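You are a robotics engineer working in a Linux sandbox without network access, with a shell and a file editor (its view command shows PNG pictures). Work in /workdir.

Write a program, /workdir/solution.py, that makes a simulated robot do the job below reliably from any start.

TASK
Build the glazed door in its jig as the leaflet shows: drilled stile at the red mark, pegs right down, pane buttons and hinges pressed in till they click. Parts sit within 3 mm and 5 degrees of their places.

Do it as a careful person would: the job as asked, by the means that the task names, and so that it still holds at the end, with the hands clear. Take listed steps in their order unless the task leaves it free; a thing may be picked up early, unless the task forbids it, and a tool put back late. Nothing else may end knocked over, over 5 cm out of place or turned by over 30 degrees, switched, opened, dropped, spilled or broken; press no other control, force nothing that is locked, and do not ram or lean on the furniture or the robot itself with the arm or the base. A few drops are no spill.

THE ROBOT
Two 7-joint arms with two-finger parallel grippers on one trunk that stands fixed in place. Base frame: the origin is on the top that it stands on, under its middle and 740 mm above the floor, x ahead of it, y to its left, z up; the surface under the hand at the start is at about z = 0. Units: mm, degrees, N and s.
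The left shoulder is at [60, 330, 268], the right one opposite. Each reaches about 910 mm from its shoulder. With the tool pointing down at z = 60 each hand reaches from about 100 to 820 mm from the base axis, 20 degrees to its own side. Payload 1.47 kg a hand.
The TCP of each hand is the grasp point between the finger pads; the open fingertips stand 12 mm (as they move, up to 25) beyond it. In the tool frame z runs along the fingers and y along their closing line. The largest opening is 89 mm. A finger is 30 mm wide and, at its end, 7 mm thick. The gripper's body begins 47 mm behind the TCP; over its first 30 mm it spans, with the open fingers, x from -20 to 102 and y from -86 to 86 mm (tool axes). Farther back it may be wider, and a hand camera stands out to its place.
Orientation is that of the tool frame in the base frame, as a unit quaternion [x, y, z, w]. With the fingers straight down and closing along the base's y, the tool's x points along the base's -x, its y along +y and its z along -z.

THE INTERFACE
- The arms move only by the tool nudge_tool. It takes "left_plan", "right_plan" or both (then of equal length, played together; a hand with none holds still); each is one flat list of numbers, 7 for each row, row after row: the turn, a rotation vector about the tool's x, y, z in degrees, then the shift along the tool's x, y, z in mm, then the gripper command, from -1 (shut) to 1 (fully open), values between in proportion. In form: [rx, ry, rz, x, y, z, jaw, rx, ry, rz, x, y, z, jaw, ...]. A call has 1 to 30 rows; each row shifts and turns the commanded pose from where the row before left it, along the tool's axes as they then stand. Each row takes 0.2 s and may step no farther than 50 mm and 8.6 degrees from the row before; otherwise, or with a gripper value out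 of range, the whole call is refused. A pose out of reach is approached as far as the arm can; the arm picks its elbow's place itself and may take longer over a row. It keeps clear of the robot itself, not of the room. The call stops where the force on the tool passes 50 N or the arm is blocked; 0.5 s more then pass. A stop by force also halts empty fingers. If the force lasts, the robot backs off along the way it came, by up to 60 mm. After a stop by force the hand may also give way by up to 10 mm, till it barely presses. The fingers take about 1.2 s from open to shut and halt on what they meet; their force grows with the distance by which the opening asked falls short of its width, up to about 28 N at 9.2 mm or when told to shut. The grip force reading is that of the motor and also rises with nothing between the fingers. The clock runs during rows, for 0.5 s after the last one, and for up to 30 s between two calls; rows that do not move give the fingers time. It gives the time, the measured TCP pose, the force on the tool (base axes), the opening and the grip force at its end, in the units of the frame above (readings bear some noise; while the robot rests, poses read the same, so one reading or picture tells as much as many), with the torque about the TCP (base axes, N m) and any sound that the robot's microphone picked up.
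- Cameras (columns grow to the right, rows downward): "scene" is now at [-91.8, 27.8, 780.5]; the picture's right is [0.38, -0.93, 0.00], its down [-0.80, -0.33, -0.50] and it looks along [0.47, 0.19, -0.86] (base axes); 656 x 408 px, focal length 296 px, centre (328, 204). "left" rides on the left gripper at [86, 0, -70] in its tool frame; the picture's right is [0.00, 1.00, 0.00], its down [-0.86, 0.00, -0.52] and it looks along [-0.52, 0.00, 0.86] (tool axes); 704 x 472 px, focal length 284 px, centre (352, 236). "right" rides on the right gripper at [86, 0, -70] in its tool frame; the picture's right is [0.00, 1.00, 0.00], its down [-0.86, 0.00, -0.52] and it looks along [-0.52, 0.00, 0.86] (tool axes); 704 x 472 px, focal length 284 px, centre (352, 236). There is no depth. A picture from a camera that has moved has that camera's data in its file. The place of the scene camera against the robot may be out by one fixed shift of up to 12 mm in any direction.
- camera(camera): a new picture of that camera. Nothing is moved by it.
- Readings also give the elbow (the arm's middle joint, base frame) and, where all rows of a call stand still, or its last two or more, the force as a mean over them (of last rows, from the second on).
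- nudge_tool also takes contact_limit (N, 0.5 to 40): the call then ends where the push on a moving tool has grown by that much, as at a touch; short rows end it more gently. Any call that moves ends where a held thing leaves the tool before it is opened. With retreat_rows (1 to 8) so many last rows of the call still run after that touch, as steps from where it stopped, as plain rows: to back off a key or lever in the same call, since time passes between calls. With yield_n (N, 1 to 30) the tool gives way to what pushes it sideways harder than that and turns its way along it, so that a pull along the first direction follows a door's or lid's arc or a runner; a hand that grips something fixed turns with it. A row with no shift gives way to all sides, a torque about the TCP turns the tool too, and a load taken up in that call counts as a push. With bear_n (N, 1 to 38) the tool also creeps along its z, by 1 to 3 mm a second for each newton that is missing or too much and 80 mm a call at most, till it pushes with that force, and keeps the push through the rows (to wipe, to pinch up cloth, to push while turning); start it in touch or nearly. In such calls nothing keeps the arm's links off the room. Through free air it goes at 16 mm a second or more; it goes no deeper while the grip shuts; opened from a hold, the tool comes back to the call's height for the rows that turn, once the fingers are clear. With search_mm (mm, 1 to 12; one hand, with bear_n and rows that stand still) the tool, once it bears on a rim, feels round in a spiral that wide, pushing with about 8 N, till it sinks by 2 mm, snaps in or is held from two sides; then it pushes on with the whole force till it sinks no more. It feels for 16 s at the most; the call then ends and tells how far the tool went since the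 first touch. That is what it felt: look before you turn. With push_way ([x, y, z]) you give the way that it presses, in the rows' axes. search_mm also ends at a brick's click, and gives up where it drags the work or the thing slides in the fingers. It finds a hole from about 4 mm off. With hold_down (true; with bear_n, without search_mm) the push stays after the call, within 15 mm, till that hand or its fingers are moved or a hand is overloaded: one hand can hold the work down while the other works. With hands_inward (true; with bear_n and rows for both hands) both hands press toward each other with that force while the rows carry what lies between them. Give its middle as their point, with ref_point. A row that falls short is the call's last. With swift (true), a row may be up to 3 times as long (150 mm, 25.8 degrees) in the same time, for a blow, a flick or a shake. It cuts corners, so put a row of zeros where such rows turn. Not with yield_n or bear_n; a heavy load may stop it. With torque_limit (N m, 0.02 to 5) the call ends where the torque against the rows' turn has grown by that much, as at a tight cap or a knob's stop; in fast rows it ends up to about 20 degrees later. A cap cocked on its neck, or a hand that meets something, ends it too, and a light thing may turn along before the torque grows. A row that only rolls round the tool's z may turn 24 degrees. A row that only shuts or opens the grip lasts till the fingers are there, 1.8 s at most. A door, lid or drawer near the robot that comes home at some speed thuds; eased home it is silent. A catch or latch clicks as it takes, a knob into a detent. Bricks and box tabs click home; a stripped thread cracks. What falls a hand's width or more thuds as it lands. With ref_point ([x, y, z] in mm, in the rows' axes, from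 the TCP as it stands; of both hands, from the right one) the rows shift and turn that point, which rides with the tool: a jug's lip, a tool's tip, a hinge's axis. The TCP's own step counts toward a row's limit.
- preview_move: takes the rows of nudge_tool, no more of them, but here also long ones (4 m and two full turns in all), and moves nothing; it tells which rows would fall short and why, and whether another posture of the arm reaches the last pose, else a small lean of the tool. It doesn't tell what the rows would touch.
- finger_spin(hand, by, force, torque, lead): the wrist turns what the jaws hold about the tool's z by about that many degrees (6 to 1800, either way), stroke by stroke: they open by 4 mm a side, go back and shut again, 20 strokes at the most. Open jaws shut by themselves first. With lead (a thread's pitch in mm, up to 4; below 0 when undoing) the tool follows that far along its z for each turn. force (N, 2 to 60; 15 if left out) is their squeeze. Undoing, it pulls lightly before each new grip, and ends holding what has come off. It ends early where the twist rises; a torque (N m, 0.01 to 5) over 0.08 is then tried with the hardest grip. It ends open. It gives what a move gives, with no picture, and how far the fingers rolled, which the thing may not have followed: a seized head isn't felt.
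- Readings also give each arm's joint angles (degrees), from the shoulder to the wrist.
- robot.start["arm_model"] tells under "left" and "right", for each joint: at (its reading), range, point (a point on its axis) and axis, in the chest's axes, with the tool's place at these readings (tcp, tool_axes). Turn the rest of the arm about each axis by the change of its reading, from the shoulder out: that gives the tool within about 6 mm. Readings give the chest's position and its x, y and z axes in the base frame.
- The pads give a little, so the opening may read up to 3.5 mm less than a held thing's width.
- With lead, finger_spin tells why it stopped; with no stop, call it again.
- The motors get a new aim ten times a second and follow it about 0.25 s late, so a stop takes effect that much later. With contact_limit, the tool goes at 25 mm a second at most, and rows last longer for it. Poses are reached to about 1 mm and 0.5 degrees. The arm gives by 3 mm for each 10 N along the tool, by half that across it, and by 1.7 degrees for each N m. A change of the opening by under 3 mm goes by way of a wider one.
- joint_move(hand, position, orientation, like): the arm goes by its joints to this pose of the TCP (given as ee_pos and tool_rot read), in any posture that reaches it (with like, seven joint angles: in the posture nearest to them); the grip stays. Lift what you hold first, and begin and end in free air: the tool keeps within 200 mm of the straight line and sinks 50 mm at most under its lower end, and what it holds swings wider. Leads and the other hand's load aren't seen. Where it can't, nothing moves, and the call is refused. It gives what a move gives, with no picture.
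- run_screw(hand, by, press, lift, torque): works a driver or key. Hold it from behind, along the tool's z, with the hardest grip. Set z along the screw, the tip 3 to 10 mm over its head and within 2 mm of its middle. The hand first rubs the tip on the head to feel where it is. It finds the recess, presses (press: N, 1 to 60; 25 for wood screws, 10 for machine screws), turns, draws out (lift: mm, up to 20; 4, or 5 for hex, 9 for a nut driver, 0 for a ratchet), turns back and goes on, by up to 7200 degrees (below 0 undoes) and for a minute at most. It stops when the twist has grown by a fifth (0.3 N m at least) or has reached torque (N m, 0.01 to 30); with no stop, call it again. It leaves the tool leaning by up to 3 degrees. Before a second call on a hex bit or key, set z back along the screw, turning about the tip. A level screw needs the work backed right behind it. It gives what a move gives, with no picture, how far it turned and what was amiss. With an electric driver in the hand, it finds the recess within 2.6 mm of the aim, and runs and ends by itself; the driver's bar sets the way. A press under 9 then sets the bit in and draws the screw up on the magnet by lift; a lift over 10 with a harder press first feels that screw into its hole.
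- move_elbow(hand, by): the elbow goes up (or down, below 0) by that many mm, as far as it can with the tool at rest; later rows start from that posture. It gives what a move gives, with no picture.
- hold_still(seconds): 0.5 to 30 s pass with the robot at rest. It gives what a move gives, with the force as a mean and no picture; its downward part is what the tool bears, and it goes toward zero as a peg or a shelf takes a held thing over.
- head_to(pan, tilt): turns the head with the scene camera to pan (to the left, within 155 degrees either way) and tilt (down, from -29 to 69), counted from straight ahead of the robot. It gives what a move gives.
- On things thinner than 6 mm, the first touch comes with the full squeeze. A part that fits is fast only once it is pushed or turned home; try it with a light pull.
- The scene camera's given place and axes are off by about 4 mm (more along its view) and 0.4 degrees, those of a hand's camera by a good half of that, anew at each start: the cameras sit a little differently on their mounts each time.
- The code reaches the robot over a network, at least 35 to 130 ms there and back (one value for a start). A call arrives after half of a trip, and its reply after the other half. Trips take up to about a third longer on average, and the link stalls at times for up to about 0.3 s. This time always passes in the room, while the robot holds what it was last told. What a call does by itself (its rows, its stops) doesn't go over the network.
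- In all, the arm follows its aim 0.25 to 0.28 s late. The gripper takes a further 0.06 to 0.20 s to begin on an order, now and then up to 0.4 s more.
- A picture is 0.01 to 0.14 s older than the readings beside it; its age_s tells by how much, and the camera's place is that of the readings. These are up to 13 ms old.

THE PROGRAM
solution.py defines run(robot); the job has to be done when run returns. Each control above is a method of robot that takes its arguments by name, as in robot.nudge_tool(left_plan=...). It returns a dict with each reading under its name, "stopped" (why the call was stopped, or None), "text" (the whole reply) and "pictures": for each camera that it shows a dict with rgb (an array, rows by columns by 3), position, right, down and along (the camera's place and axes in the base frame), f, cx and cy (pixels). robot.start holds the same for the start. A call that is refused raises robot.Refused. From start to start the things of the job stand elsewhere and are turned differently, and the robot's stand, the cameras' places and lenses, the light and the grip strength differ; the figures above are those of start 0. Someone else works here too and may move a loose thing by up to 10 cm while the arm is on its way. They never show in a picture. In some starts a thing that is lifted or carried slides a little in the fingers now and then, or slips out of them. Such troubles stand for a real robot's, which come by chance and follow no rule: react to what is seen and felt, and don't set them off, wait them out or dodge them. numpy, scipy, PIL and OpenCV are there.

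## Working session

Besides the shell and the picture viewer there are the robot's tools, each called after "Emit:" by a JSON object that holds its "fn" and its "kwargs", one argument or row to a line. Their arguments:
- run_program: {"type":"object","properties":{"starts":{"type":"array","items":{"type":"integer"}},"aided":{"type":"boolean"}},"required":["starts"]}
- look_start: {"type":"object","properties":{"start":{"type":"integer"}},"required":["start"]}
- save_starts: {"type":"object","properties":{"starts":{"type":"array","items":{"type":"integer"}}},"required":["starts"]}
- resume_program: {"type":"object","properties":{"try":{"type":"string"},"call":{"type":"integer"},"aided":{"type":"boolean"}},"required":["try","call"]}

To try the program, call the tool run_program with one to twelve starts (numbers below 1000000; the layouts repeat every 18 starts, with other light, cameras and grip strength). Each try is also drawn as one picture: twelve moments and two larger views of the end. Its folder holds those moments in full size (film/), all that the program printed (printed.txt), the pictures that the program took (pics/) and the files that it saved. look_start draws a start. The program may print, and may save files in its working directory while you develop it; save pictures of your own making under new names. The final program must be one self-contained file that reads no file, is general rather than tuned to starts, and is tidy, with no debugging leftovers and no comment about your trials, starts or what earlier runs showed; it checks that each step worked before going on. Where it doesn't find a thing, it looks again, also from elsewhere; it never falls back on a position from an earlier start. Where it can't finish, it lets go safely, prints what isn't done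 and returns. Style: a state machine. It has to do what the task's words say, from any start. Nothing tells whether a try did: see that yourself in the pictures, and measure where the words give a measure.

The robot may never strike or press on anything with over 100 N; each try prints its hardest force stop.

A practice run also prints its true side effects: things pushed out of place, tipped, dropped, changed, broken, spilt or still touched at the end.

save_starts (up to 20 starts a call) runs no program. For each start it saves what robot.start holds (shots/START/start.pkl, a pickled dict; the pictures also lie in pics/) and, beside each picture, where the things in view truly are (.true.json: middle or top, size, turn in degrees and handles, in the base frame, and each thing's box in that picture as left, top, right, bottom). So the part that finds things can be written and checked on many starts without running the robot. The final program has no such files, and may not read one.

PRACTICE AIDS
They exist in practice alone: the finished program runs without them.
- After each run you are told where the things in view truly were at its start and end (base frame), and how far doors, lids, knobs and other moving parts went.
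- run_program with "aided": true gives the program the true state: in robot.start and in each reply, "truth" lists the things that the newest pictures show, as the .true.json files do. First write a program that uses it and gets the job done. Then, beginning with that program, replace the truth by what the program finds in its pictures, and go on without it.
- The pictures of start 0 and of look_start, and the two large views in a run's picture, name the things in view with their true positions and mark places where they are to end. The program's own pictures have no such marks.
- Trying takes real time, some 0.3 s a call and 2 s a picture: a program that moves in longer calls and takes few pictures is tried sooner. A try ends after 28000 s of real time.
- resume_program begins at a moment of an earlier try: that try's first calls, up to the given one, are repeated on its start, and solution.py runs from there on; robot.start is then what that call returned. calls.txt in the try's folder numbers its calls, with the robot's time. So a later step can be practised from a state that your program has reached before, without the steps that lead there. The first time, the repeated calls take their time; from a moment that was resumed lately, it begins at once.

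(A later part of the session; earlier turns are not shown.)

```bash
cd /workdir && cat dev/x3.py && cat dev/hook.py && cat dev/build.py && wc -l src/*.py
```

```text
import os as _os
def dbg(view,parts):
    with open('dbg.pkl','ab') as f:_pk.dump((view.n,[(STEPS.index(p.kind),p.pose) for p in parts]),f)
def _dump(job):
    c=job.cell
    ps=[(STEPS.index(p.kind),p.pose,None if p.goal is None else [id(g) for g in p.kind.goals].index(id(p.goal)),p.worth,getattr(p,'nominal',None)) for p in c.parts]
    _pk.dump((c.jig,[(a.mount,a.offsets,a.table,a.asked,a in c.parked) for a in c.arms],ps,{k:v for k,v in c.robot.start.items()}if not _os.path.exists('first.pkl') else None),open(f'state{_NC[0]}.pkl' if _os.path.exists('first.pkl') else 'first.pkl','wb'))
RESUME=None
#RESUME#
def run(robot):
    robot=Spy(robot)
    if RESUME:
        d,n=RESUME;_NC[0]=0;first=_pk.load(open(d+'/first.pkl','rb'))[3]
        now=robot.hold_still(seconds=.5);robot.start={**first,**{k:v for k,v in now.items() if k!='pictures'}}
    job=Job(robot);c=job.cell;state=job.set_up
    if RESUME:
        c.jig,arms,ps,_=_pk.load(open(f'{d}/state{n}.pkl','rb'));state=job.choose
        for a,(a.mount,a.offsets,a.table,a.asked,pk) in zip(c.arms,arms):
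            if pk: c.parked.add(a)
        for k,p,g,w,nom in ps:
            q=Part(STEPS[k],p,w);q.goal=None if g is None else q.kind.goals[g];q.nominal=nom;c.parts.append(q)
    def wrap_(f):
        def g(self):
            if f.__name__=='choose':
                if not _os.path.exists('first.pkl'): _dump(self)
                _dump(self)
            p=self.plan
            log('STATE',f.__name__,_NC[0],*([p.part.kind.name,p.arm.side,p.grasp.tool[:3,3].round(),'lean %.0f'%acos(-p.grasp.tool[2,2]),'cost %.1f'%p.cost,'stage' if p.goal is None else ''] if f.__name__=='approach' else []))
            try: return f(self)
            except Trouble as e: log('TROUBLE',e);raise
        g.__name__=f.__name__;return g
    for n in 'choose approach pick carry line_up insert let_go finish check press recover find_parts review'.split():
        if hasattr(Job,n): setattr(Job,n,wrap_(getattr(Job,n)))
    state=getattr(job,state.__name__)
    if hasattr(job,'work'): return job.work(state)
    try:
        while state: state=state()
    except Trouble as e: print('TROUBLE',e)
import pickle as _pk, time as _tm
np.set_printoptions(suppress=True,precision=2,linewidth=220)
_T0=_tm.time();_NV=[0];_NC=[0];_LOG=open('log.txt','w')
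def log(*a): print(*a,file=_LOG,flush=True)
def P(T): return f'{np.round(T[:3,3],1)} r{np.round(vector_of(T),1)}'
_look=Arm.look
def _look2(self):
    v=_look(self);v.n=_NV[0]-1
    log('  pic err',v.n,v.tool[:3,3]-self.aim[:3,3],vector_of(v.tool@inverse(self.aim)))
    with open('views.pkl','ab') as f:_pk.dump(dict(n=v.n,tool=v.tool,mount=self.mount,opening=self.opening,side=self.side,aim=self.aim,table=self.table),f)
    return v
Arm.look=_look2
class Spy:
    def __init__(s,r): s.r=r;s.start=r.start;s.Refused=r.Refused;s.truth=r.start.get('truth')
    def __getattr__(s,n):
        if n.startswith('_'): raise AttributeError(n)
        def f(**k):
            try: d=getattr(s.r,n)(**k)
            except s.Refused as e: log('  REFUSED',n,str(e)[:200],k.get('hand'),np.round(k.get('position',0)),np.round(k.get('like',0)));raise
            _NC[0]+=1;s.truth=d.get('truth')
            if n=='camera': log(f'  #{_NC[0]} pic {_NV[0]} {k["camera"]}');_NV[0]+=1;return d
            h=k.get('hand') or ('left' if 'left_plan' in k else 'right')
            if h+'_ee_pos' not in d: log(f'  #{_NC[0]}',n,d['text'][:200]);return d
            ex=[l for l in d['text'].split('\n') if not l.startswith(('left_','right_','time','chest','head')) and 'joints allow' not in l]
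            o={a:b for a,b in k.items() if a not in('hand','position','orientation','like','left_plan','right_plan')}
            log(f'  #{_NC[0]} t{d["time"]} r{_tm.time()-_T0:.0f} {n[:5]} {h[0]}',d[h+'_ee_pos'],'F',d[h+'_ft_force'],'w',d[h+'_grip_width'],np.round(d[h+'_joint angles']).astype(int) if n=='joint_move' else '',o or '',' | '.join(ex)[:330])
            return d
        return f
import glob,re,sys
# build.py -> final solution.py ; build.py dev [RUN CALL] -> dev build (hook.py + x3.py), optionally resuming from runs/RUN/stateCALL.pkl
out=''
for f in sorted(glob.glob('/workdir/src/[a-z]_*.py')):
    t=re.sub(r'^from [a-z]_\w+ import \*\n','',open(f).read(),flags=re.M).strip('\n')
    out+=t+'\n\n\n'
a=sys.argv[1:]
if not a: out=re.sub(r'^ *(log|dbg)\(.*\n','',out,flags=re.M)
for f in (['hook.py','x3.py'] if a[:1]==['dev'] else a): out+=open('/workdir/dev/'+f).read()+'\n'
if a[:1]==['dev'] and len(a)>1: out=out.replace('#RESUME#',f'RESUME=("/workdir/runs/{a[1]}",{a[2]})')
open('/workdir/solution.py','w').write(out.rstrip('\n')+'\n')
compile(out,'solution.py','exec')
  222 src/a_geometry.py
  240 src/b_models.py
  177 src/c_vision.py
  164 src/d_finding.py
  251 src/e_arms.py
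  179 src/f_cell.py
  125 src/g_planning.py
  245 src/h_job.py
 1603 total
```

```bash
cd /workdir && cat src/h_job.py
```

```text
from g_planning import *
# --------------------------------------------------------------------------- the job

STEADY_HOLD = (1, 0.3, 0.5, 0.3, 0.8, 0.3)
SLIPPED_HOLD = (6, 0.3, 5, 0.3, 10, 0.3)
DOWN_WITHIN = 1.3
TRIES_FOR_A_PART = 2


class Job:
    """The state machine: each state is a method that returns the next one."""

    def __init__(self, robot):
        self.cell = Cell(robot)
        self.plan, self.gripped, self.held, self.seat = None, None, None, None
        self.failed, self.setbacks, self.last_seen, self.is_down = [], 0, None, False

    def work(self, state):
        while state:
            try:
                state = state()
            except (Trouble, self.cell.robot.Refused) as trouble:
                print(f"{state.__name__}: {trouble}")
                self.setbacks += 1
                state = self.recover if self.setbacks < TRIES_FOR_A_PART else self.give_up

    def open_goals(self):
        filled = [id(part.goal) for part in self.cell.parts]
        return [(kind, goal) for kind in STEPS for goal in kind.goals if id(goal) not in filled]

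    # ----- measurements

    def sight_part(self):
        """Look at the part that is about to be picked up; gives how far it is from where it was."""
        part, search = self.plan.part, self.cell.search(self.plan.arm)
        evidence = search.evidence(part.kind, [other for other in self.cell.parts if other is not part])
        guesses = [part.pose, part.pose @ pose(turn=rz(180))][:1 + (len(part.kind.twins) == 1)]
        sightings = [search.judge(part.kind, guess, evidence, 0.3, 0.55) for guess in guesses]
        seen = max(filter(None, sightings), key=lambda sighting: sighting.worth, default=None)
        if seen is None:
            raise Trouble(f"the {part.kind.name} isn't where it was")
        log('sight', P(inverse(part.pose) @ seen.pose), [s and round(float(s.worth), 2) for s in sightings])
        part.pose = pose(seen.pose[:3, 3], part.pose[:3, :3]) if part.kind.round and part.level else seen.pose
        dbg(search.view, [part])
        return max(gap(part.pose, self.plan.pick.place))

    def sight_held(self):
        """Look at how the part sits in the fingers; gives the view."""
        plan, arm, shape = self.plan, self.plan.arm, self.plan.part.kind.shape
        if not (arm.holds and abs(arm.opening - plan.grasp.width) < 4.5):
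            raise Trouble(f"the {plan.part.kind.name} isn't in the fingers as it should be")
        view = arm.look()
        views = [view.from_tool()]
        fit = Fit(shape, self.gripped, views, STEADY_HOLD, (4, 2, 1), floor=-np.inf)
        slipped = max((Fit(shape, pose((x, 0, z)) @ self.gripped, views, SLIPPED_HOLD, (6, 3, 2, 1), floor=-np.inf)
                       for x in (0, -4, 4, -9, 9) for z in (0, 4)), key=lambda other: other.score)
        if slipped.score > fit.score + 0.08:
            log('SLID', P(slipped.pose @ inverse(self.gripped)), '%.2f %.2f' % (fit.score, slipped.score))
            fit, self.gripped = slipped, slipped.pose
        log('held', P(fit.pose @ plan.grasp.tool), '%.2f %.2f' % (fit.score, slipped.score))
        self.held, plan.part.pose = fit.pose, view.tool @ fit.pose
        dbg(view, [plan.part])
        return view

    def seat_of(self, view):
        """Where the held part has to go, allowing for how the parts that take it really lie."""
        plan, cell = self.plan, self.cell
        hosts = [part for part in cell.parts if part.goal is not None and part.kind.tone == "wood"]
        if plan.goal is None or not len(plan.part.kind.anchors):
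            return plan.put.place
        anchors, shifts = apply(plan.put.place, plan.part.kind.anchors), []
        for anchor in anchors:
            host = min(hosts, key=lambda part: part.kind.shape.distance(apply(inverse(part.pose), [anchor]))[0])
            fit = Fit(host.kind.shape, host.nominal, [view], (1, 1, 0, 0, 0, 0.3), (3, 2, 1), cell.things(host),
                      FACE - 10)
            shifts.append(apply(fit.pose @ inverse(host.nominal), anchor) - anchor)
        log('   host', *[s[:2].round(1) for s in shifts])
        arms = (anchors - anchors.mean(0)) * (1, 1, 0)
        turn = np.degrees(np.cross(arms, shifts)[:, 2].sum() / ((arms ** 2).sum() + 4000))
        return moved(plan.put.place, np.r_[np.clip(np.mean(shifts, 0)[:2], -1, 1), 0, 0, 0, turn])

    def sight_seat(self):
        """Look at the held part and its place; gives the tool's pose now and with the part down."""
        view = self.sight_held()
        self.seat = self.seat_of(view)
        overlap = 0.0 if self.plan.goal is None else self.plan.grasp.overlap
        return view.tool, raised(self.seat @ inverse(self.held), overlap)

    # ----- states

    def set_up(self):
        """Find the jig, and gauge both hand cameras on it."""
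        cell = self.cell
        fits = [find_jig(arm.view_of(cell.robot.start["pictures"][arm.side])) for arm in cell.arms]
        best = max(filter(None, fits), key=lambda fit: fit.score * fit.share)
        cell.jig = raised(best.pose, -best.pose[2, 3])
        near, far = sorted(cell.arms, key=lambda arm: length(arm.shoulder - cell.jig[:3, 3]))
        cell.calibrate(near, True)
        cell.calibrate(far, False)
        self.last_seen = apply(cell.jig, (100, 0, 0))
        cell.survey(self.last_seen, 380, [BUTTONS])
        return self.find_parts

    def find_parts(self):
        """Look for whatever is missing, however it may lie."""
        for distance in (300, 380, 240):
            self.cell.survey(self.last_seen, distance, STEPS)
        return self.choose

    def choose(self):
        """Pick the next goal in the leaflet's order, a part for it, and a way to bring it there."""
        cell, self.plan = self.cell, None
        if not self.open_goals():
            return self.finish
        kind, goal = self.open_goals()[0]
        loose = [part for part in cell.parts if part.kind is kind and part.goal is None]
        for part in sorted(loose, key=lambda part: (not part.level, gap(part.pose, cell.jig @ goal)[0])):
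            if part.worth < INSPECTED and not (part.level and not self.setbacks) and not cell.inspect(part):
                self.forget(part)
                raise Trouble(f"the {kind.name} isn't where it seemed to be")
            self.plan = Planner(cell, part, goal, self.failed).best()
            if self.plan:
                return self.approach
        return self.give_up

    def approach(self):
        """Bring the open fingers over the part, and see that it is still there."""
        plan, arm = self.plan, self.plan.arm
        plan.part.pose = plan.pick.place
        self.held = self.gripped = inverse(plan.grasp.tool)
        self.cell.take_turn(arm)
        arm.grip(plan.pick.opening)
        if not self.cell.travel(arm, plan.pick.joints, plan.pick.hover):
            raise Trouble(f"no way to the {plan.part.kind.name}")
        if self.sight_part() > 4:
            return self.choose
        tool = plan.part.pose @ plan.grasp.tool
        arm.slide(pose(24 * way_out(tool)) @ tool, pace=10, rest=2)
        return self.pick

    def pick(self):
        """Grip the part and lift it."""
        plan, arm = self.plan, self.plan.arm
        self.sight_part()
        tool = plan.part.pose @ plan.grasp.tool
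        if not arm.slide(tool, pace=5, contact_limit=5) and gap(arm.pose, tool)[0] > 2.5:
            raise Trouble(f"the fingers met something beside the {plan.part.kind.name}")
        arm.grip(plan.grasp.width - 10)
        arm.slide(raised(arm.aim, 12), raised(arm.aim, HOVER), pace=8, rest=1)
        return self.carry

    def carry(self):
        plan = self.plan
        self.sight_held()
        load = apply(self.held, plan.part.kind.shape.points[::6])
        if not self.cell.travel(plan.arm, plan.put.joints, plan.put.hover, plan.part, load):
            raise Trouble(f"no way to carry the {plan.part.kind.name}")
        return self.line_up

    def line_up(self):
        """Bring the part to just above its place."""
        plan, arm = self.plan, self.plan.arm
        space, points = self.cell.space(arm, plan.part), apply(plan.put.place, plan.part.kind.shape.points)
        entry = next((height for height in range(4, 50) if space.distances(points + height * UP, 5).min() > 3), 50)
        arm.slide(raised(self.sight_seat()[1], entry + 2), pace=8, rest=2)
        return self.insert

    def insert(self):
        """Lower the part till it touches, feel it into its place and press it home."""
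        plan, arm, kind = self.plan, self.plan.arm, self.plan.part.kind
        now, tool = self.sight_seat()
        clicks = arm.clicks
        log('off', tool[:3, 3] - now[:3, 3], vector_of(tool @ inverse(now)))
        arm.slide(raised(tool, -4), pace=2.5, contact_limit=4)
        log('short', arm.pose[:3, 3] - tool[:3, 3])
        if plan.goal is not None:
            for radius in (2, 2, 3.5):
                if arm.holds and arm.pose[2, 3] - tool[2, 3] > DOWN_WITHIN:
                    arm.bear(max(kind.press, 10), search_mm=radius)
                    log('short', arm.pose[:3, 3] - tool[:3, 3])
            if kind.press and arm.holds and arm.clicks == clicks:
                arm.bear(kind.press)
                log('short', arm.pose[:3, 3] - tool[:3, 3])
            if arm.pose[2, 3] - tool[2, 3] > 2 * DOWN_WITHIN:
                raise Trouble(f"the {kind.name} doesn't go into its place")
        self.sight_held()
        return self.let_go

    def let_go(self):
        plan, arm, part = self.plan, self.plan.arm, self.plan.part
        arm.grip(plan.put.opening)
        arm.slide(pose(HOVER * way_out(arm.aim)) @ arm.aim, pace=12, rest=1)
        if plan.goal is None:
            self.forget(part)
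            return self.find_parts
        return self.check

    def check(self):
        """See that the part sits in its place."""
        plan, part = self.plan, self.plan.part
        view = plan.arm.look()
        fit = Fit(part.kind.shape, self.seat, [view], FLAT, (3, 2, 1), self.cell.things(part), BED + 1)
        part.pose = fit.pose
        log('PLACED', part.kind.name, P(inverse(plan.put.place) @ fit.pose), '%.2f %.2f' % (fit.score, fit.share))
        dbg(view, [part])
        if fit.score < 0.35 or gap(fit.pose, plan.put.place)[0] > 2.5:
            raise Trouble(f"the {part.kind.name} doesn't sit in its place")
        part.goal, part.nominal = plan.goal, plan.put.place
        self.failed, self.setbacks = [], 0
        return self.choose

    def forget(self, part):
        if part in self.cell.parts:
            self.cell.parts.remove(part)
        self.last_seen = part.middle

    def recover(self):
        """After a setback: set down what is held, or back off and look for the part anew."""
        plan = self.plan
        if plan is None:
            return self.find_parts
        arm = plan.arm
        self.failed.append((arm, plan.grasp))
        if not arm.holds:
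            plan.part.pose = arm.pose @ self.held
        arm.slide(raised(arm.aim, max(105 - arm.aim[2, 3], 10)), pace=8, rest=1)
        if arm.holds:
            grasp = Grasp(inverse(self.held), arm.opening)
            plan.goal, plan.put = None, Planner(self.cell, plan.part, None, []).put_aside(arm, grasp)
            return self.carry if plan.put else self.give_up
        self.forget(plan.part)
        self.plan = None
        return self.find_parts

    def give_up(self):
        print("Not done:", ", ".join(kind.name for kind, _ in self.open_goals()))

    def finish(self):
        for arm in self.cell.arms:
            self.cell.park(arm)


def run(robot):
    job = Job(robot)
    job.work(job.set_up)
```

```bash
cd /workdir && sed -i 's/d,n=RESUME;_NC\[0\]=0;/d,n=RESUME;_NC[0]=n;/' dev/x3.py && python3 dev/build.py dev 010_start10 227 && cat src/b_models.py src/g_planning.py
```

```text
from a_geometry import *
# --------------------------------------------------------------------------- the workplace
# The jig's frame has its origin on the table under the door's middle, x toward the red mark.

SIDES = (1, -1)
CORNERS = list(itertools.product(SIDES, SIDES))
BED = 12.0
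FACE = BED + 18.0
RACK_X, RACK_TOP = 160.0, 14.0
RACK_HOLES = (21.0, 63.0, 105.0, 147.0)
PANE_REST = 14.0
BENCH = (-360.0, 385.0, -505.0, 800.0)


def jig_solids(tall, short):
    """The jig, with its outer and inner blocks up to the given heights."""
    solids = [box(-120, 120, -160, 160, 0, 11), box(101.5, 119.5, -90, 90, 4, 16)]
    for a, b in CORNERS:
        solids += [box(a * 100.5, a * 116, b * 100, b * 136, 4, tall),
                   box(a * 62, a * 98, b * 140.5, b * 156, 4, tall),
                   box(a * 40.2, a * 53.5, b * 36, b * 56, 4, short)]
    return solids


RACK = box(146, 174, -165, 165, 0, RACK_TOP)
JIG = Shape(jig_solids(22.3, 17.2),
            [line for a, b in CORNERS for line in loop(circle(3.35, a * 32, b * 70), 12.3)], 3.5)
JIG_BULK = Shape(jig_solids(26, 20) + [RACK, box(-120, 120, -160, 160, 0, BED)], spacing=50)
LEAFLET = Shape([Prism([(193, 0), (385, 0), (385, 270), (344, 270)], -212, 212)], spacing=50)
LEAFLET_IN_JIG = pose(turn=rx(90))
TRAY = Shape([box(-130, 60, -460, -170, 0, 3)], spacing=500)
WALL = Shape([box(BENCH[1], 900, -2000, 2000, -100, 2000)], spacing=500)
TRUNK = Shape([rod(62, 0, 800)] + [rod(radius, low, high, 60, b * 330) for b in SIDES
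                                   for radius, low, high in ((66, 0, 25), (50, 0, 200), (62, 200, 330))],
              spacing=50)

# --------------------------------------------------------------------------- the hand

WIDE = 89.0
MOUNT = pose((85.8, 0, -70), ry(-31.11) @ rz(90))


def tip_of(opening):
    """How far the fingertips stand beyond the TCP: the fingers swing on links."""
    return np.sqrt(55.0 ** 2 - (opening / 2 - 9) ** 2) - 30


def hand_solids(opening):
    """What of the hand blocks its own camera, in the tool frame."""
    tip, pad = tip_of(opening), opening / 2
    solids = [box(-20, 22, -90, 90, -110, -46)]
    for b in SIDES:
        solids += [box(-15, 15, b * (pad + 0.6), b * (pad + 7), tip - 60, tip),
                   box(-15, 15, b * (pad + 0.6), b * (pad + 14), tip - 60, tip - 17),
                   box(-16, 17, b * (pad + 4), b * (pad + 22), -70, tip - 43),
                   box(-16, 17, b * (pad + 4), b * (pad + 55), -70, tip - 54)]
    return solids


def finger_points(opening):
    """Points on the lower part of the fingers, in the tool frame."""
    tip, pad = tip_of(opening), opening / 2
    section = [(0, 0), (3.5, 0), (7, 0), (0, 8), (7, 8), (0, 17), (14, 17), (0, 30), (14, 30), (22, 43)]
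    return np.array([(x, b * (pad + out), tip - back)
                     for x in np.linspace(-15, 15, 7) for b in SIDES for out, back in section])


def hand_balls(opening):
    """Balls (x, y, z, radius) round the finger links, the hand and its camera, in the tool frame."""
    balls = [(0, 0, z, 46) for z in (-150, -200, -250)] + [(50, 0, -95, 28)]
    for b in SIDES:
        balls += [(0, b * (opening / 2 + 10), tip_of(opening) - 54, 18),
                  (0, b * (opening / 2 + 24), -62, 22), (0, b * 18, -95, 42), (85, b * 22, -76, 27)]
    return np.array(balls, float)


# --------------------------------------------------------------------------- the parts


def stile_shape(drilled):
    solids = [box(-139.9, 139.9, -20, 20, 0, 8.8), box(-99.5, 99.5, -20, 12, 0, 18),
              box(-99.5, 99.5, 0, 26, 0, 13)]
    marks = []
    for a in SIDES:
        solids.append(box(a * 4.3, a * 99.5, 0, 20, 0, 18))
        marks += loop(circle(4.25, a * 120), 8.8)
        if drilled:
            marks += loop(circle(13.3, a * 62, -4, 48), 18)
    return Shape(solids, marks)


def rail_shape():
    solids = [box(-99.7, 99.7, -20, 12, 9.2, 18), box(-59.6, 59.6, -20, 20, 0, 13),
              box(-53.6, 53.6, 0, 26, 0, 13)]
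    marks = []
    for a in SIDES:
        solids.append(box(a * 4.3, a * 99.7, 0, 20, 9.2, 18))
        marks += loop(circle(4.25, a * 80), 18) + loop(circle(2.85, a * 32, 13), 18)
    return Shape(solids, marks)


def long_bar_shape():
    solids = [box(-93.6, 93.6, -10, 10, 0, 8.8)]
    for a in SIDES:
        solids += [box(a * 10.3, a * 93.6, -10, 10, 0, 13), box(a * 10.3, a * 107.5, -4, 4, 13, 18)]
    return Shape(solids, spacing=2)


def short_bar_shape():
    solids = [box(-53.6, 53.6, -10, 10, 9.2, 13), box(-67.5, 67.5, -4, 4, 13, 18)]
    return Shape(solids + [box(a * 10.3, a * 53.6, -10, 10, 0, 13) for a in SIDES], spacing=2)


def hinge_shape():
    plate = [(-12.4, -23), (-10.6, -24.9), (-1.2, -24.9), (14.5, -10.8),
             (14.5, 10.8), (-1.2, 24.9), (-10.6, 24.9), (-12.4, 23)]
    marks = [line for b in SIDES for line in loop(circle(3.6, -7, b * 19, 10), 13.2)]
    marks += [((-0.4, a[0], z + a[1]), (-0.4, b[0], z + b[1]))
              for z in (37.2, 52.2) for a, b in loop(circle(2.6, count=12), 0)]
    return Shape([Prism(plate, 11.3, 12.8), box(-0.3, 12.7, -7, 7, 12, 60.2), rod(12.9, 0, 12)],
                 marks, 1.5)



PEG = Shape([rod(3.8, 2.5, 31.5), rod(2.45, 0, 34)], spacing=1)
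BUTTON = Shape([rod(2.6, 0, 9), rod(12, 8, 10), rod(6, 9, 22)], spacing=1.5)
PANE = Shape([box(-47, 47, -27, 27, 0, 4)], spacing=2)
CUP_RIMS = Shape([box(-1, 1, -1, 1, 0, 1)],
                 [line for a in SIDES for line in loop(circle(13.3, a * 62, -4, 48), 18)])


class Grasp:
    """The tool's pose on a part, and the part's width between the fingers.

    With an overlap, the tips meet the door that far before the part is down.
    A rough grasp only serves to move the part to a better place on the bench.
    """

    def __init__(self, tool, width, cost=0.0, overlap=0.0, rough=False):
        self.tool, self.width, self.cost, self.overlap, self.rough = tool, width, cost, overlap, rough


def grasps(spots, width, leans, corners=(13,), rolls=(0,), yaws=(0, 180), depth=0.0, cost=0.0, **options):
    """Grasps that close along the part's y with the tips at a spot, the first spot being the best.

    Fingers that lean about the closing line hold with a corner: 13 is the lower one, below 0 the upper.
    """
    leans = sorted({side * lean for lean in leans for side in SIDES})
    back = depth - tip_of(width)
    return [Grasp(pose(spot, rz(yaw) @ rx(roll) @ ry(180 + lean)) @ pose((corner * np.sign(lean), 0, back)),
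                  width, cost + (abs(lean) + length(np.subtract(spot, spots[0]))) / 25, **options)
            for spot, lean, corner, roll, yaw in itertools.product(spots, leans, corners, rolls, yaws)]


def frame_grasps(*shifts):
    return grasps([(x, 3, 5.5) for x in shifts], 46, (0, 15, 30)) \
        + grasps([(x, 3, 7.5) for x in (0, 35, -35)], 46, (0, 20), rolls=(-10, 0, 10), cost=1, rough=True)


def bar_grasps(shifts, far):
    return grasps([(x, 0, 2.7) for x in shifts], 20, (0, 15, 30, 45)) \
        + grasps([(x, 0, 7.2) for x in far], 20, (0, 15, 30), rolls=(-14, 0, 14), cost=1, rough=True)


def peg_grasps():
    return grasps([(0, 0, 21)], 8, (0, 20), yaws=(0,)) \
        + grasps([(0, 0, 26)], 8, (35, 45), (-11,), yaws=(0,), cost=1, overlap=10)


def button_grasps():
    return grasps([(0, 0, 10.7)], 12, (0,), yaws=(0,)) + grasps([(0, 0, 12)], 12, (20, 40), yaws=(0,)) \
        + grasps([(0, 0, 9)], 24, (64, 75, 90, 110, 124), (-9, -5, 5, 9), yaws=(0,), depth=3, rough=True)


def hinge_grasps():
    return grasps([(6.2, 0, 36)], 14, (0, 20, 40), (6,)) + grasps([(6.2, 0, 38)], 14, (45, 60), (-10,), cost=1)


class Kind:
    """A sort of part: its looks, where the door needs it, and how it can lie and be held.

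    anchors are its points that other parts take up, homes its places in the rack, tumbles the ways
    it may lie other than upright, and press the force that brings it home.
    """

    def __init__(self, name, shape, tone, goals, holds, symmetry=1, tumbles=(), homes=(), anchors=(), press=0):
        self.name, self.shape, self.tone, self.anchors, self.press = name, shape, tone, anchors, press
        self.goals = [pose(place, rz(yaw)) for *place, yaw in goals]
        self.grasps = sorted(holds, key=lambda grasp: grasp.cost)
        self.twins = [pose(turn=rz(360 * k / symmetry)) for k in range(symmetry)]
        self.round = symmetry > 2
        self.core = (shape.points[::5] + shape.middle) / 2
        self.tumbles, self.homes = list(tumbles), [pose(place) for place in homes]


ROLLED = (rx(90), rx(-90), rx(180))
DRILLED_STILE = Kind("drilled stile", stile_shape(True), "wood", [(80, 0, BED, 90)],
                     frame_grasps(0, 15, -15), tumbles=ROLLED)
PLAIN_STILE = Kind("plain stile", stile_shape(False), "wood", [(-80, 0, BED, -90)],
                   frame_grasps(0, 15, -15), tumbles=ROLLED)
RAILS = Kind("rail", rail_shape(), "wood", [(0, 120, BED, 180), (0, -120, BED, 0)],
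             frame_grasps(0, 15, -15, 30, -30), tumbles=ROLLED, anchors=[(80, 0, 5), (-80, 0, 5)])
PEGS = Kind("peg", PEG, "brown", [(a * 80, b * 120, BED, 0) for a, b in CORNERS], peg_grasps(), 24,
            [rx(90)], [(RACK_X, y, 4) for y in RACK_HOLES], anchors=[(0, 0, 14)], press=12)
LONG_BAR = Kind("long bar", long_bar_shape(), "wood", [(0, 0, BED, 90)], bar_grasps((0, 25), (30, 55, 80)), 2,
                ROLLED, anchors=[(104, 0, 8), (-104, 0, 8)])
SHORT_BAR = Kind("short bar", short_bar_shape(), "wood", [(0, 0, BED, 0)], bar_grasps((32, 43, 21), (25, 45)), 2,
                 ROLLED, anchors=[(64, 0, 8), (0, 0, 5), (-64, 0, 8)])
PANES = Kind("pane", PANE, "glass", [(a * 32, b * 52, BED + 13, 90) for a, b in CORNERS],
             grasps([(0, 0, 1.2)], 54, (0, 8, 16, 28), overlap=3.8), 2,
             anchors=[(47, 0, -3), (-47, 0, -3), (0, 27, -3), (0, -27, -3)])
BUTTONS = Kind("pane button", BUTTON, "pale", [(a * 32, b * 107, FACE - 8, 0) for a, b in CORNERS],
               button_grasps(), 24, [rx(tilt) for tilt in (62, 40, 90, 116, 180)],
               [(RACK_X, -y, RACK_TOP - 8) for y in RACK_HOLES], anchors=[(0, 0, 4)], press=20)
HINGES = Kind("hinge", hinge_shape(), "pale", [(84, b * 62, FACE - 11.3, 0) for b in SIDES], hinge_grasps(),
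              tumbles=[ry(90), ry(-105), rx(110), rx(-110)], anchors=[(0, 0, 4)], press=25)
STEPS = (DRILLED_STILE, PLAIN_STILE, RAILS, PEGS, LONG_BAR, SHORT_BAR, PANES, BUTTONS, HINGES)
SURE, INSPECTED = 1.75, 3.0


class Part:
    """A part that has been seen, with its goal and its nominal pose there once it is built in."""

    def __init__(self, kind, place, worth=0.0, views=()):
        self.kind, self.pose, self.goal, self.nominal = kind, place, None, None
        self.worth, self.views = worth, list(views)

    @property
    def middle(self):
        return apply(self.pose, self.kind.shape.middle)

    @property
    def level(self):
        return self.pose[2, 2] > 0.9995

    def explains(self, other):
        """Whether what was taken for the other part is really this one."""
        eye, into = other.views[-1].eye, inverse(self.pose)
        core = apply(other.pose, other.kind.core)
        return self.kind.shape.hides(apply(into, core + 30 * unit(core - eye)), apply(into, eye), 1).mean() > 0.5
from f_cell import *
# --------------------------------------------------------------------------- choosing a grasp

HOVER = 62.0
RELEASE = 7.0
FINGERTIPS = sorted(grasps([(0, 0, 0)], 0, (0, 10, 20), yaws=(0,)), key=lambda grasp: grasp.cost)


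def way_out(tool):
    """The steepest way up that keeps a thing midway between the fingers."""
    return unit(UP - tool[2, 1] * tool[:3, 1])


class Stance:
    """How an arm holds a part in one place: the part's pose, the tool's, and the posture above."""

    def __init__(self, place, tool, joints, opening, cost):
        self.place, self.tool, self.joints, self.opening, self.cost = place, tool, joints, opening, cost

    @property
    def hover(self):
        return pose(HOVER * way_out(self.tool)) @ self.tool


def stance(space, places, grasp, slacks, overlap, near):
    """The easiest stance for a grasp on a part in any of the like poses, or None."""
    options, best = [], None
    for place in places:
        tool = place @ grasp.tool
        lean = acos(-tool[2, 2])
        if lean > 68 or abs(tool[2, 1]) > 0.8 or length(tool[:3, 3] - space.arm.shoulder) > 930:
            continue
        for slack in slacks:
            fingers = apply(tool, np.vstack([finger_points(grasp.width), finger_points(grasp.width + slack)]))
            swept = fingers + (overlap + np.array([0, 10, 25, 45]))[:, None, None] * way_out(tool)
            room = space.distances(swept, 8).min()
            if room > 0.8:
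                cost = (lean / 40) ** 2 + 3 * tool[2, 1] ** 2 + np.exp(-room / 2) + (slacks[0] - slack) / 20
                options.append((cost, place, tool, grasp.width + slack))
    for cost, place, tool, opening in sorted(options, key=lambda option: option[0]):
        if best and cost > best.cost:
            break
        low = space.posture(tool, opening, near)
        if low and (best is None or cost + low[1] < best.cost):
            option = Stance(place, tool, None, opening, cost + low[1])
            high = space.posture(option.hover, opening, low[0], 1 / 15)
            if high and np.abs(high[0] - low[0]).max() < 35:
                best, option.joints = option, high[0]
    return best


class Plan:
    """One arm takes a part with one grasp and sets it down: in the door, or without a goal on the bench."""

    def __init__(self, arm, part, grasp, pick, put, goal, cost):
        self.arm, self.part, self.grasp, self.pick, self.put = arm, part, grasp, pick, put
        self.goal, self.cost = goal, cost


class Planner:
    """Finds the ways to bring one part to one goal."""

    def __init__(self, cell, part, goal, failed):
        self.cell, self.part, self.goal, self.failed = cell, part, goal, failed
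        self.spaces = {arm: cell.space(arm, part) for arm in cell.arms}
        self.known = {}

    def stance(self, arm, grasp, place, slacks, overlap=0.0, near=None):
        key = arm, grasp, place.tobytes(), slacks
            places = [place @ twin for twin in self.part.kind.twins]
            self.known[key] = stance(self.spaces[arm], places, grasp, slacks, overlap, near)

    def between(self, start, end, goal):
        best = None
        for grasp, arm in itertools.product(self.part.kind.grasps, self.cell.arms):
            cost = grasp.cost + 0.4 * (arm in self.cell.parked) + 0.8 * self.failed.count((arm, grasp))
            if (best and cost + 0.6 > best.cost) or (grasp.rough and goal is not None):
                continue
            overlap = grasp.overlap + 2 if grasp.overlap and goal is not None else 0.0
            pick = self.stance(arm, grasp, start, (18, 11, 6))
            put = pick and self.stance(arm, grasp, end, (RELEASE,), overlap, pick.joints)
            if put and (best is None or cost + pick.cost + put.cost < best.cost):
                best = Plan(arm, self.part, grasp, pick, put, goal, cost + pick.cost + put.cost)
        return best

    def clearings(self):
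        """Poses for the part on free bench, those first that both arms reach with ease."""
        cell, kind = self.cell, self.part.kind
        turn = kind.tumbles[0] if kind.round else np.eye(3)
        rest = pose(-UP * (kind.shape.corners @ turn[2]).min(), turn)
        spots = [np.array([x, y, 0.0]) for x in range(120, 560, 40) for y in range(-400, 440, 40)]
        spots.sort(key=lambda spot: sum((length(spot - arm.shoulder) - 520) ** 2 for arm in cell.arms))
        for spot, yaw in itertools.product(spots, range(0, 360, 45)):
            place = pose(spot, rz(yaw)) @ rest
            outline = apply(place, kind.shape.points[::8]) * (1, 1, 0)
            if on_bench(outline, cell.jig, 70).all() and all(
                    shape.distance(apply(inverse(there), outline + 10 * UP)).min() > 35
                    for shape, there in cell.things(self.part) + [(TRAY, cell.jig)]):
                yield place

    def best(self):
        """The plan straight to the goal, or else to a clearing from which the part can go there."""
        target = self.cell.jig @ self.goal
        best = self.between(self.part.pose, target, self.goal)
        if best is None or best.cost > 7:
            for place in itertools.islice(self.clearings(), 0, 48, 3):
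                first = self.between(self.part.pose, place, None)
                second = first and self.between(place, target, self.goal)
                if second and (best is None or (first.cost + second.cost) * 0.7 < best.cost):
                    best, first.cost = first, (first.cost + second.cost) * 0.7
        return best

    def put_aside(self, arm, grasp):
        """The stance in which an arm sets the part that it holds down on a clearing, or None."""
        stances = [self.stance(arm, grasp, place, (RELEASE,), 4.0)
                   for place in itertools.islice(self.clearings(), 0, 72, 3)]
        return min(filter(None, stances), key=lambda found: found.cost, default=None)

    def pressing(self, arm, spot):
        """The stance in which an arm's shut fingers stand on a spot of the part, or None."""
        places = [pose(spot, rz(yaw)) for yaw in range(0, 360, 15)]
        stances = (stance(self.spaces[arm], places, grasp, (0,), 2.0, None) for grasp in FINGERTIPS)
        return next(filter(None, stances), None)
```

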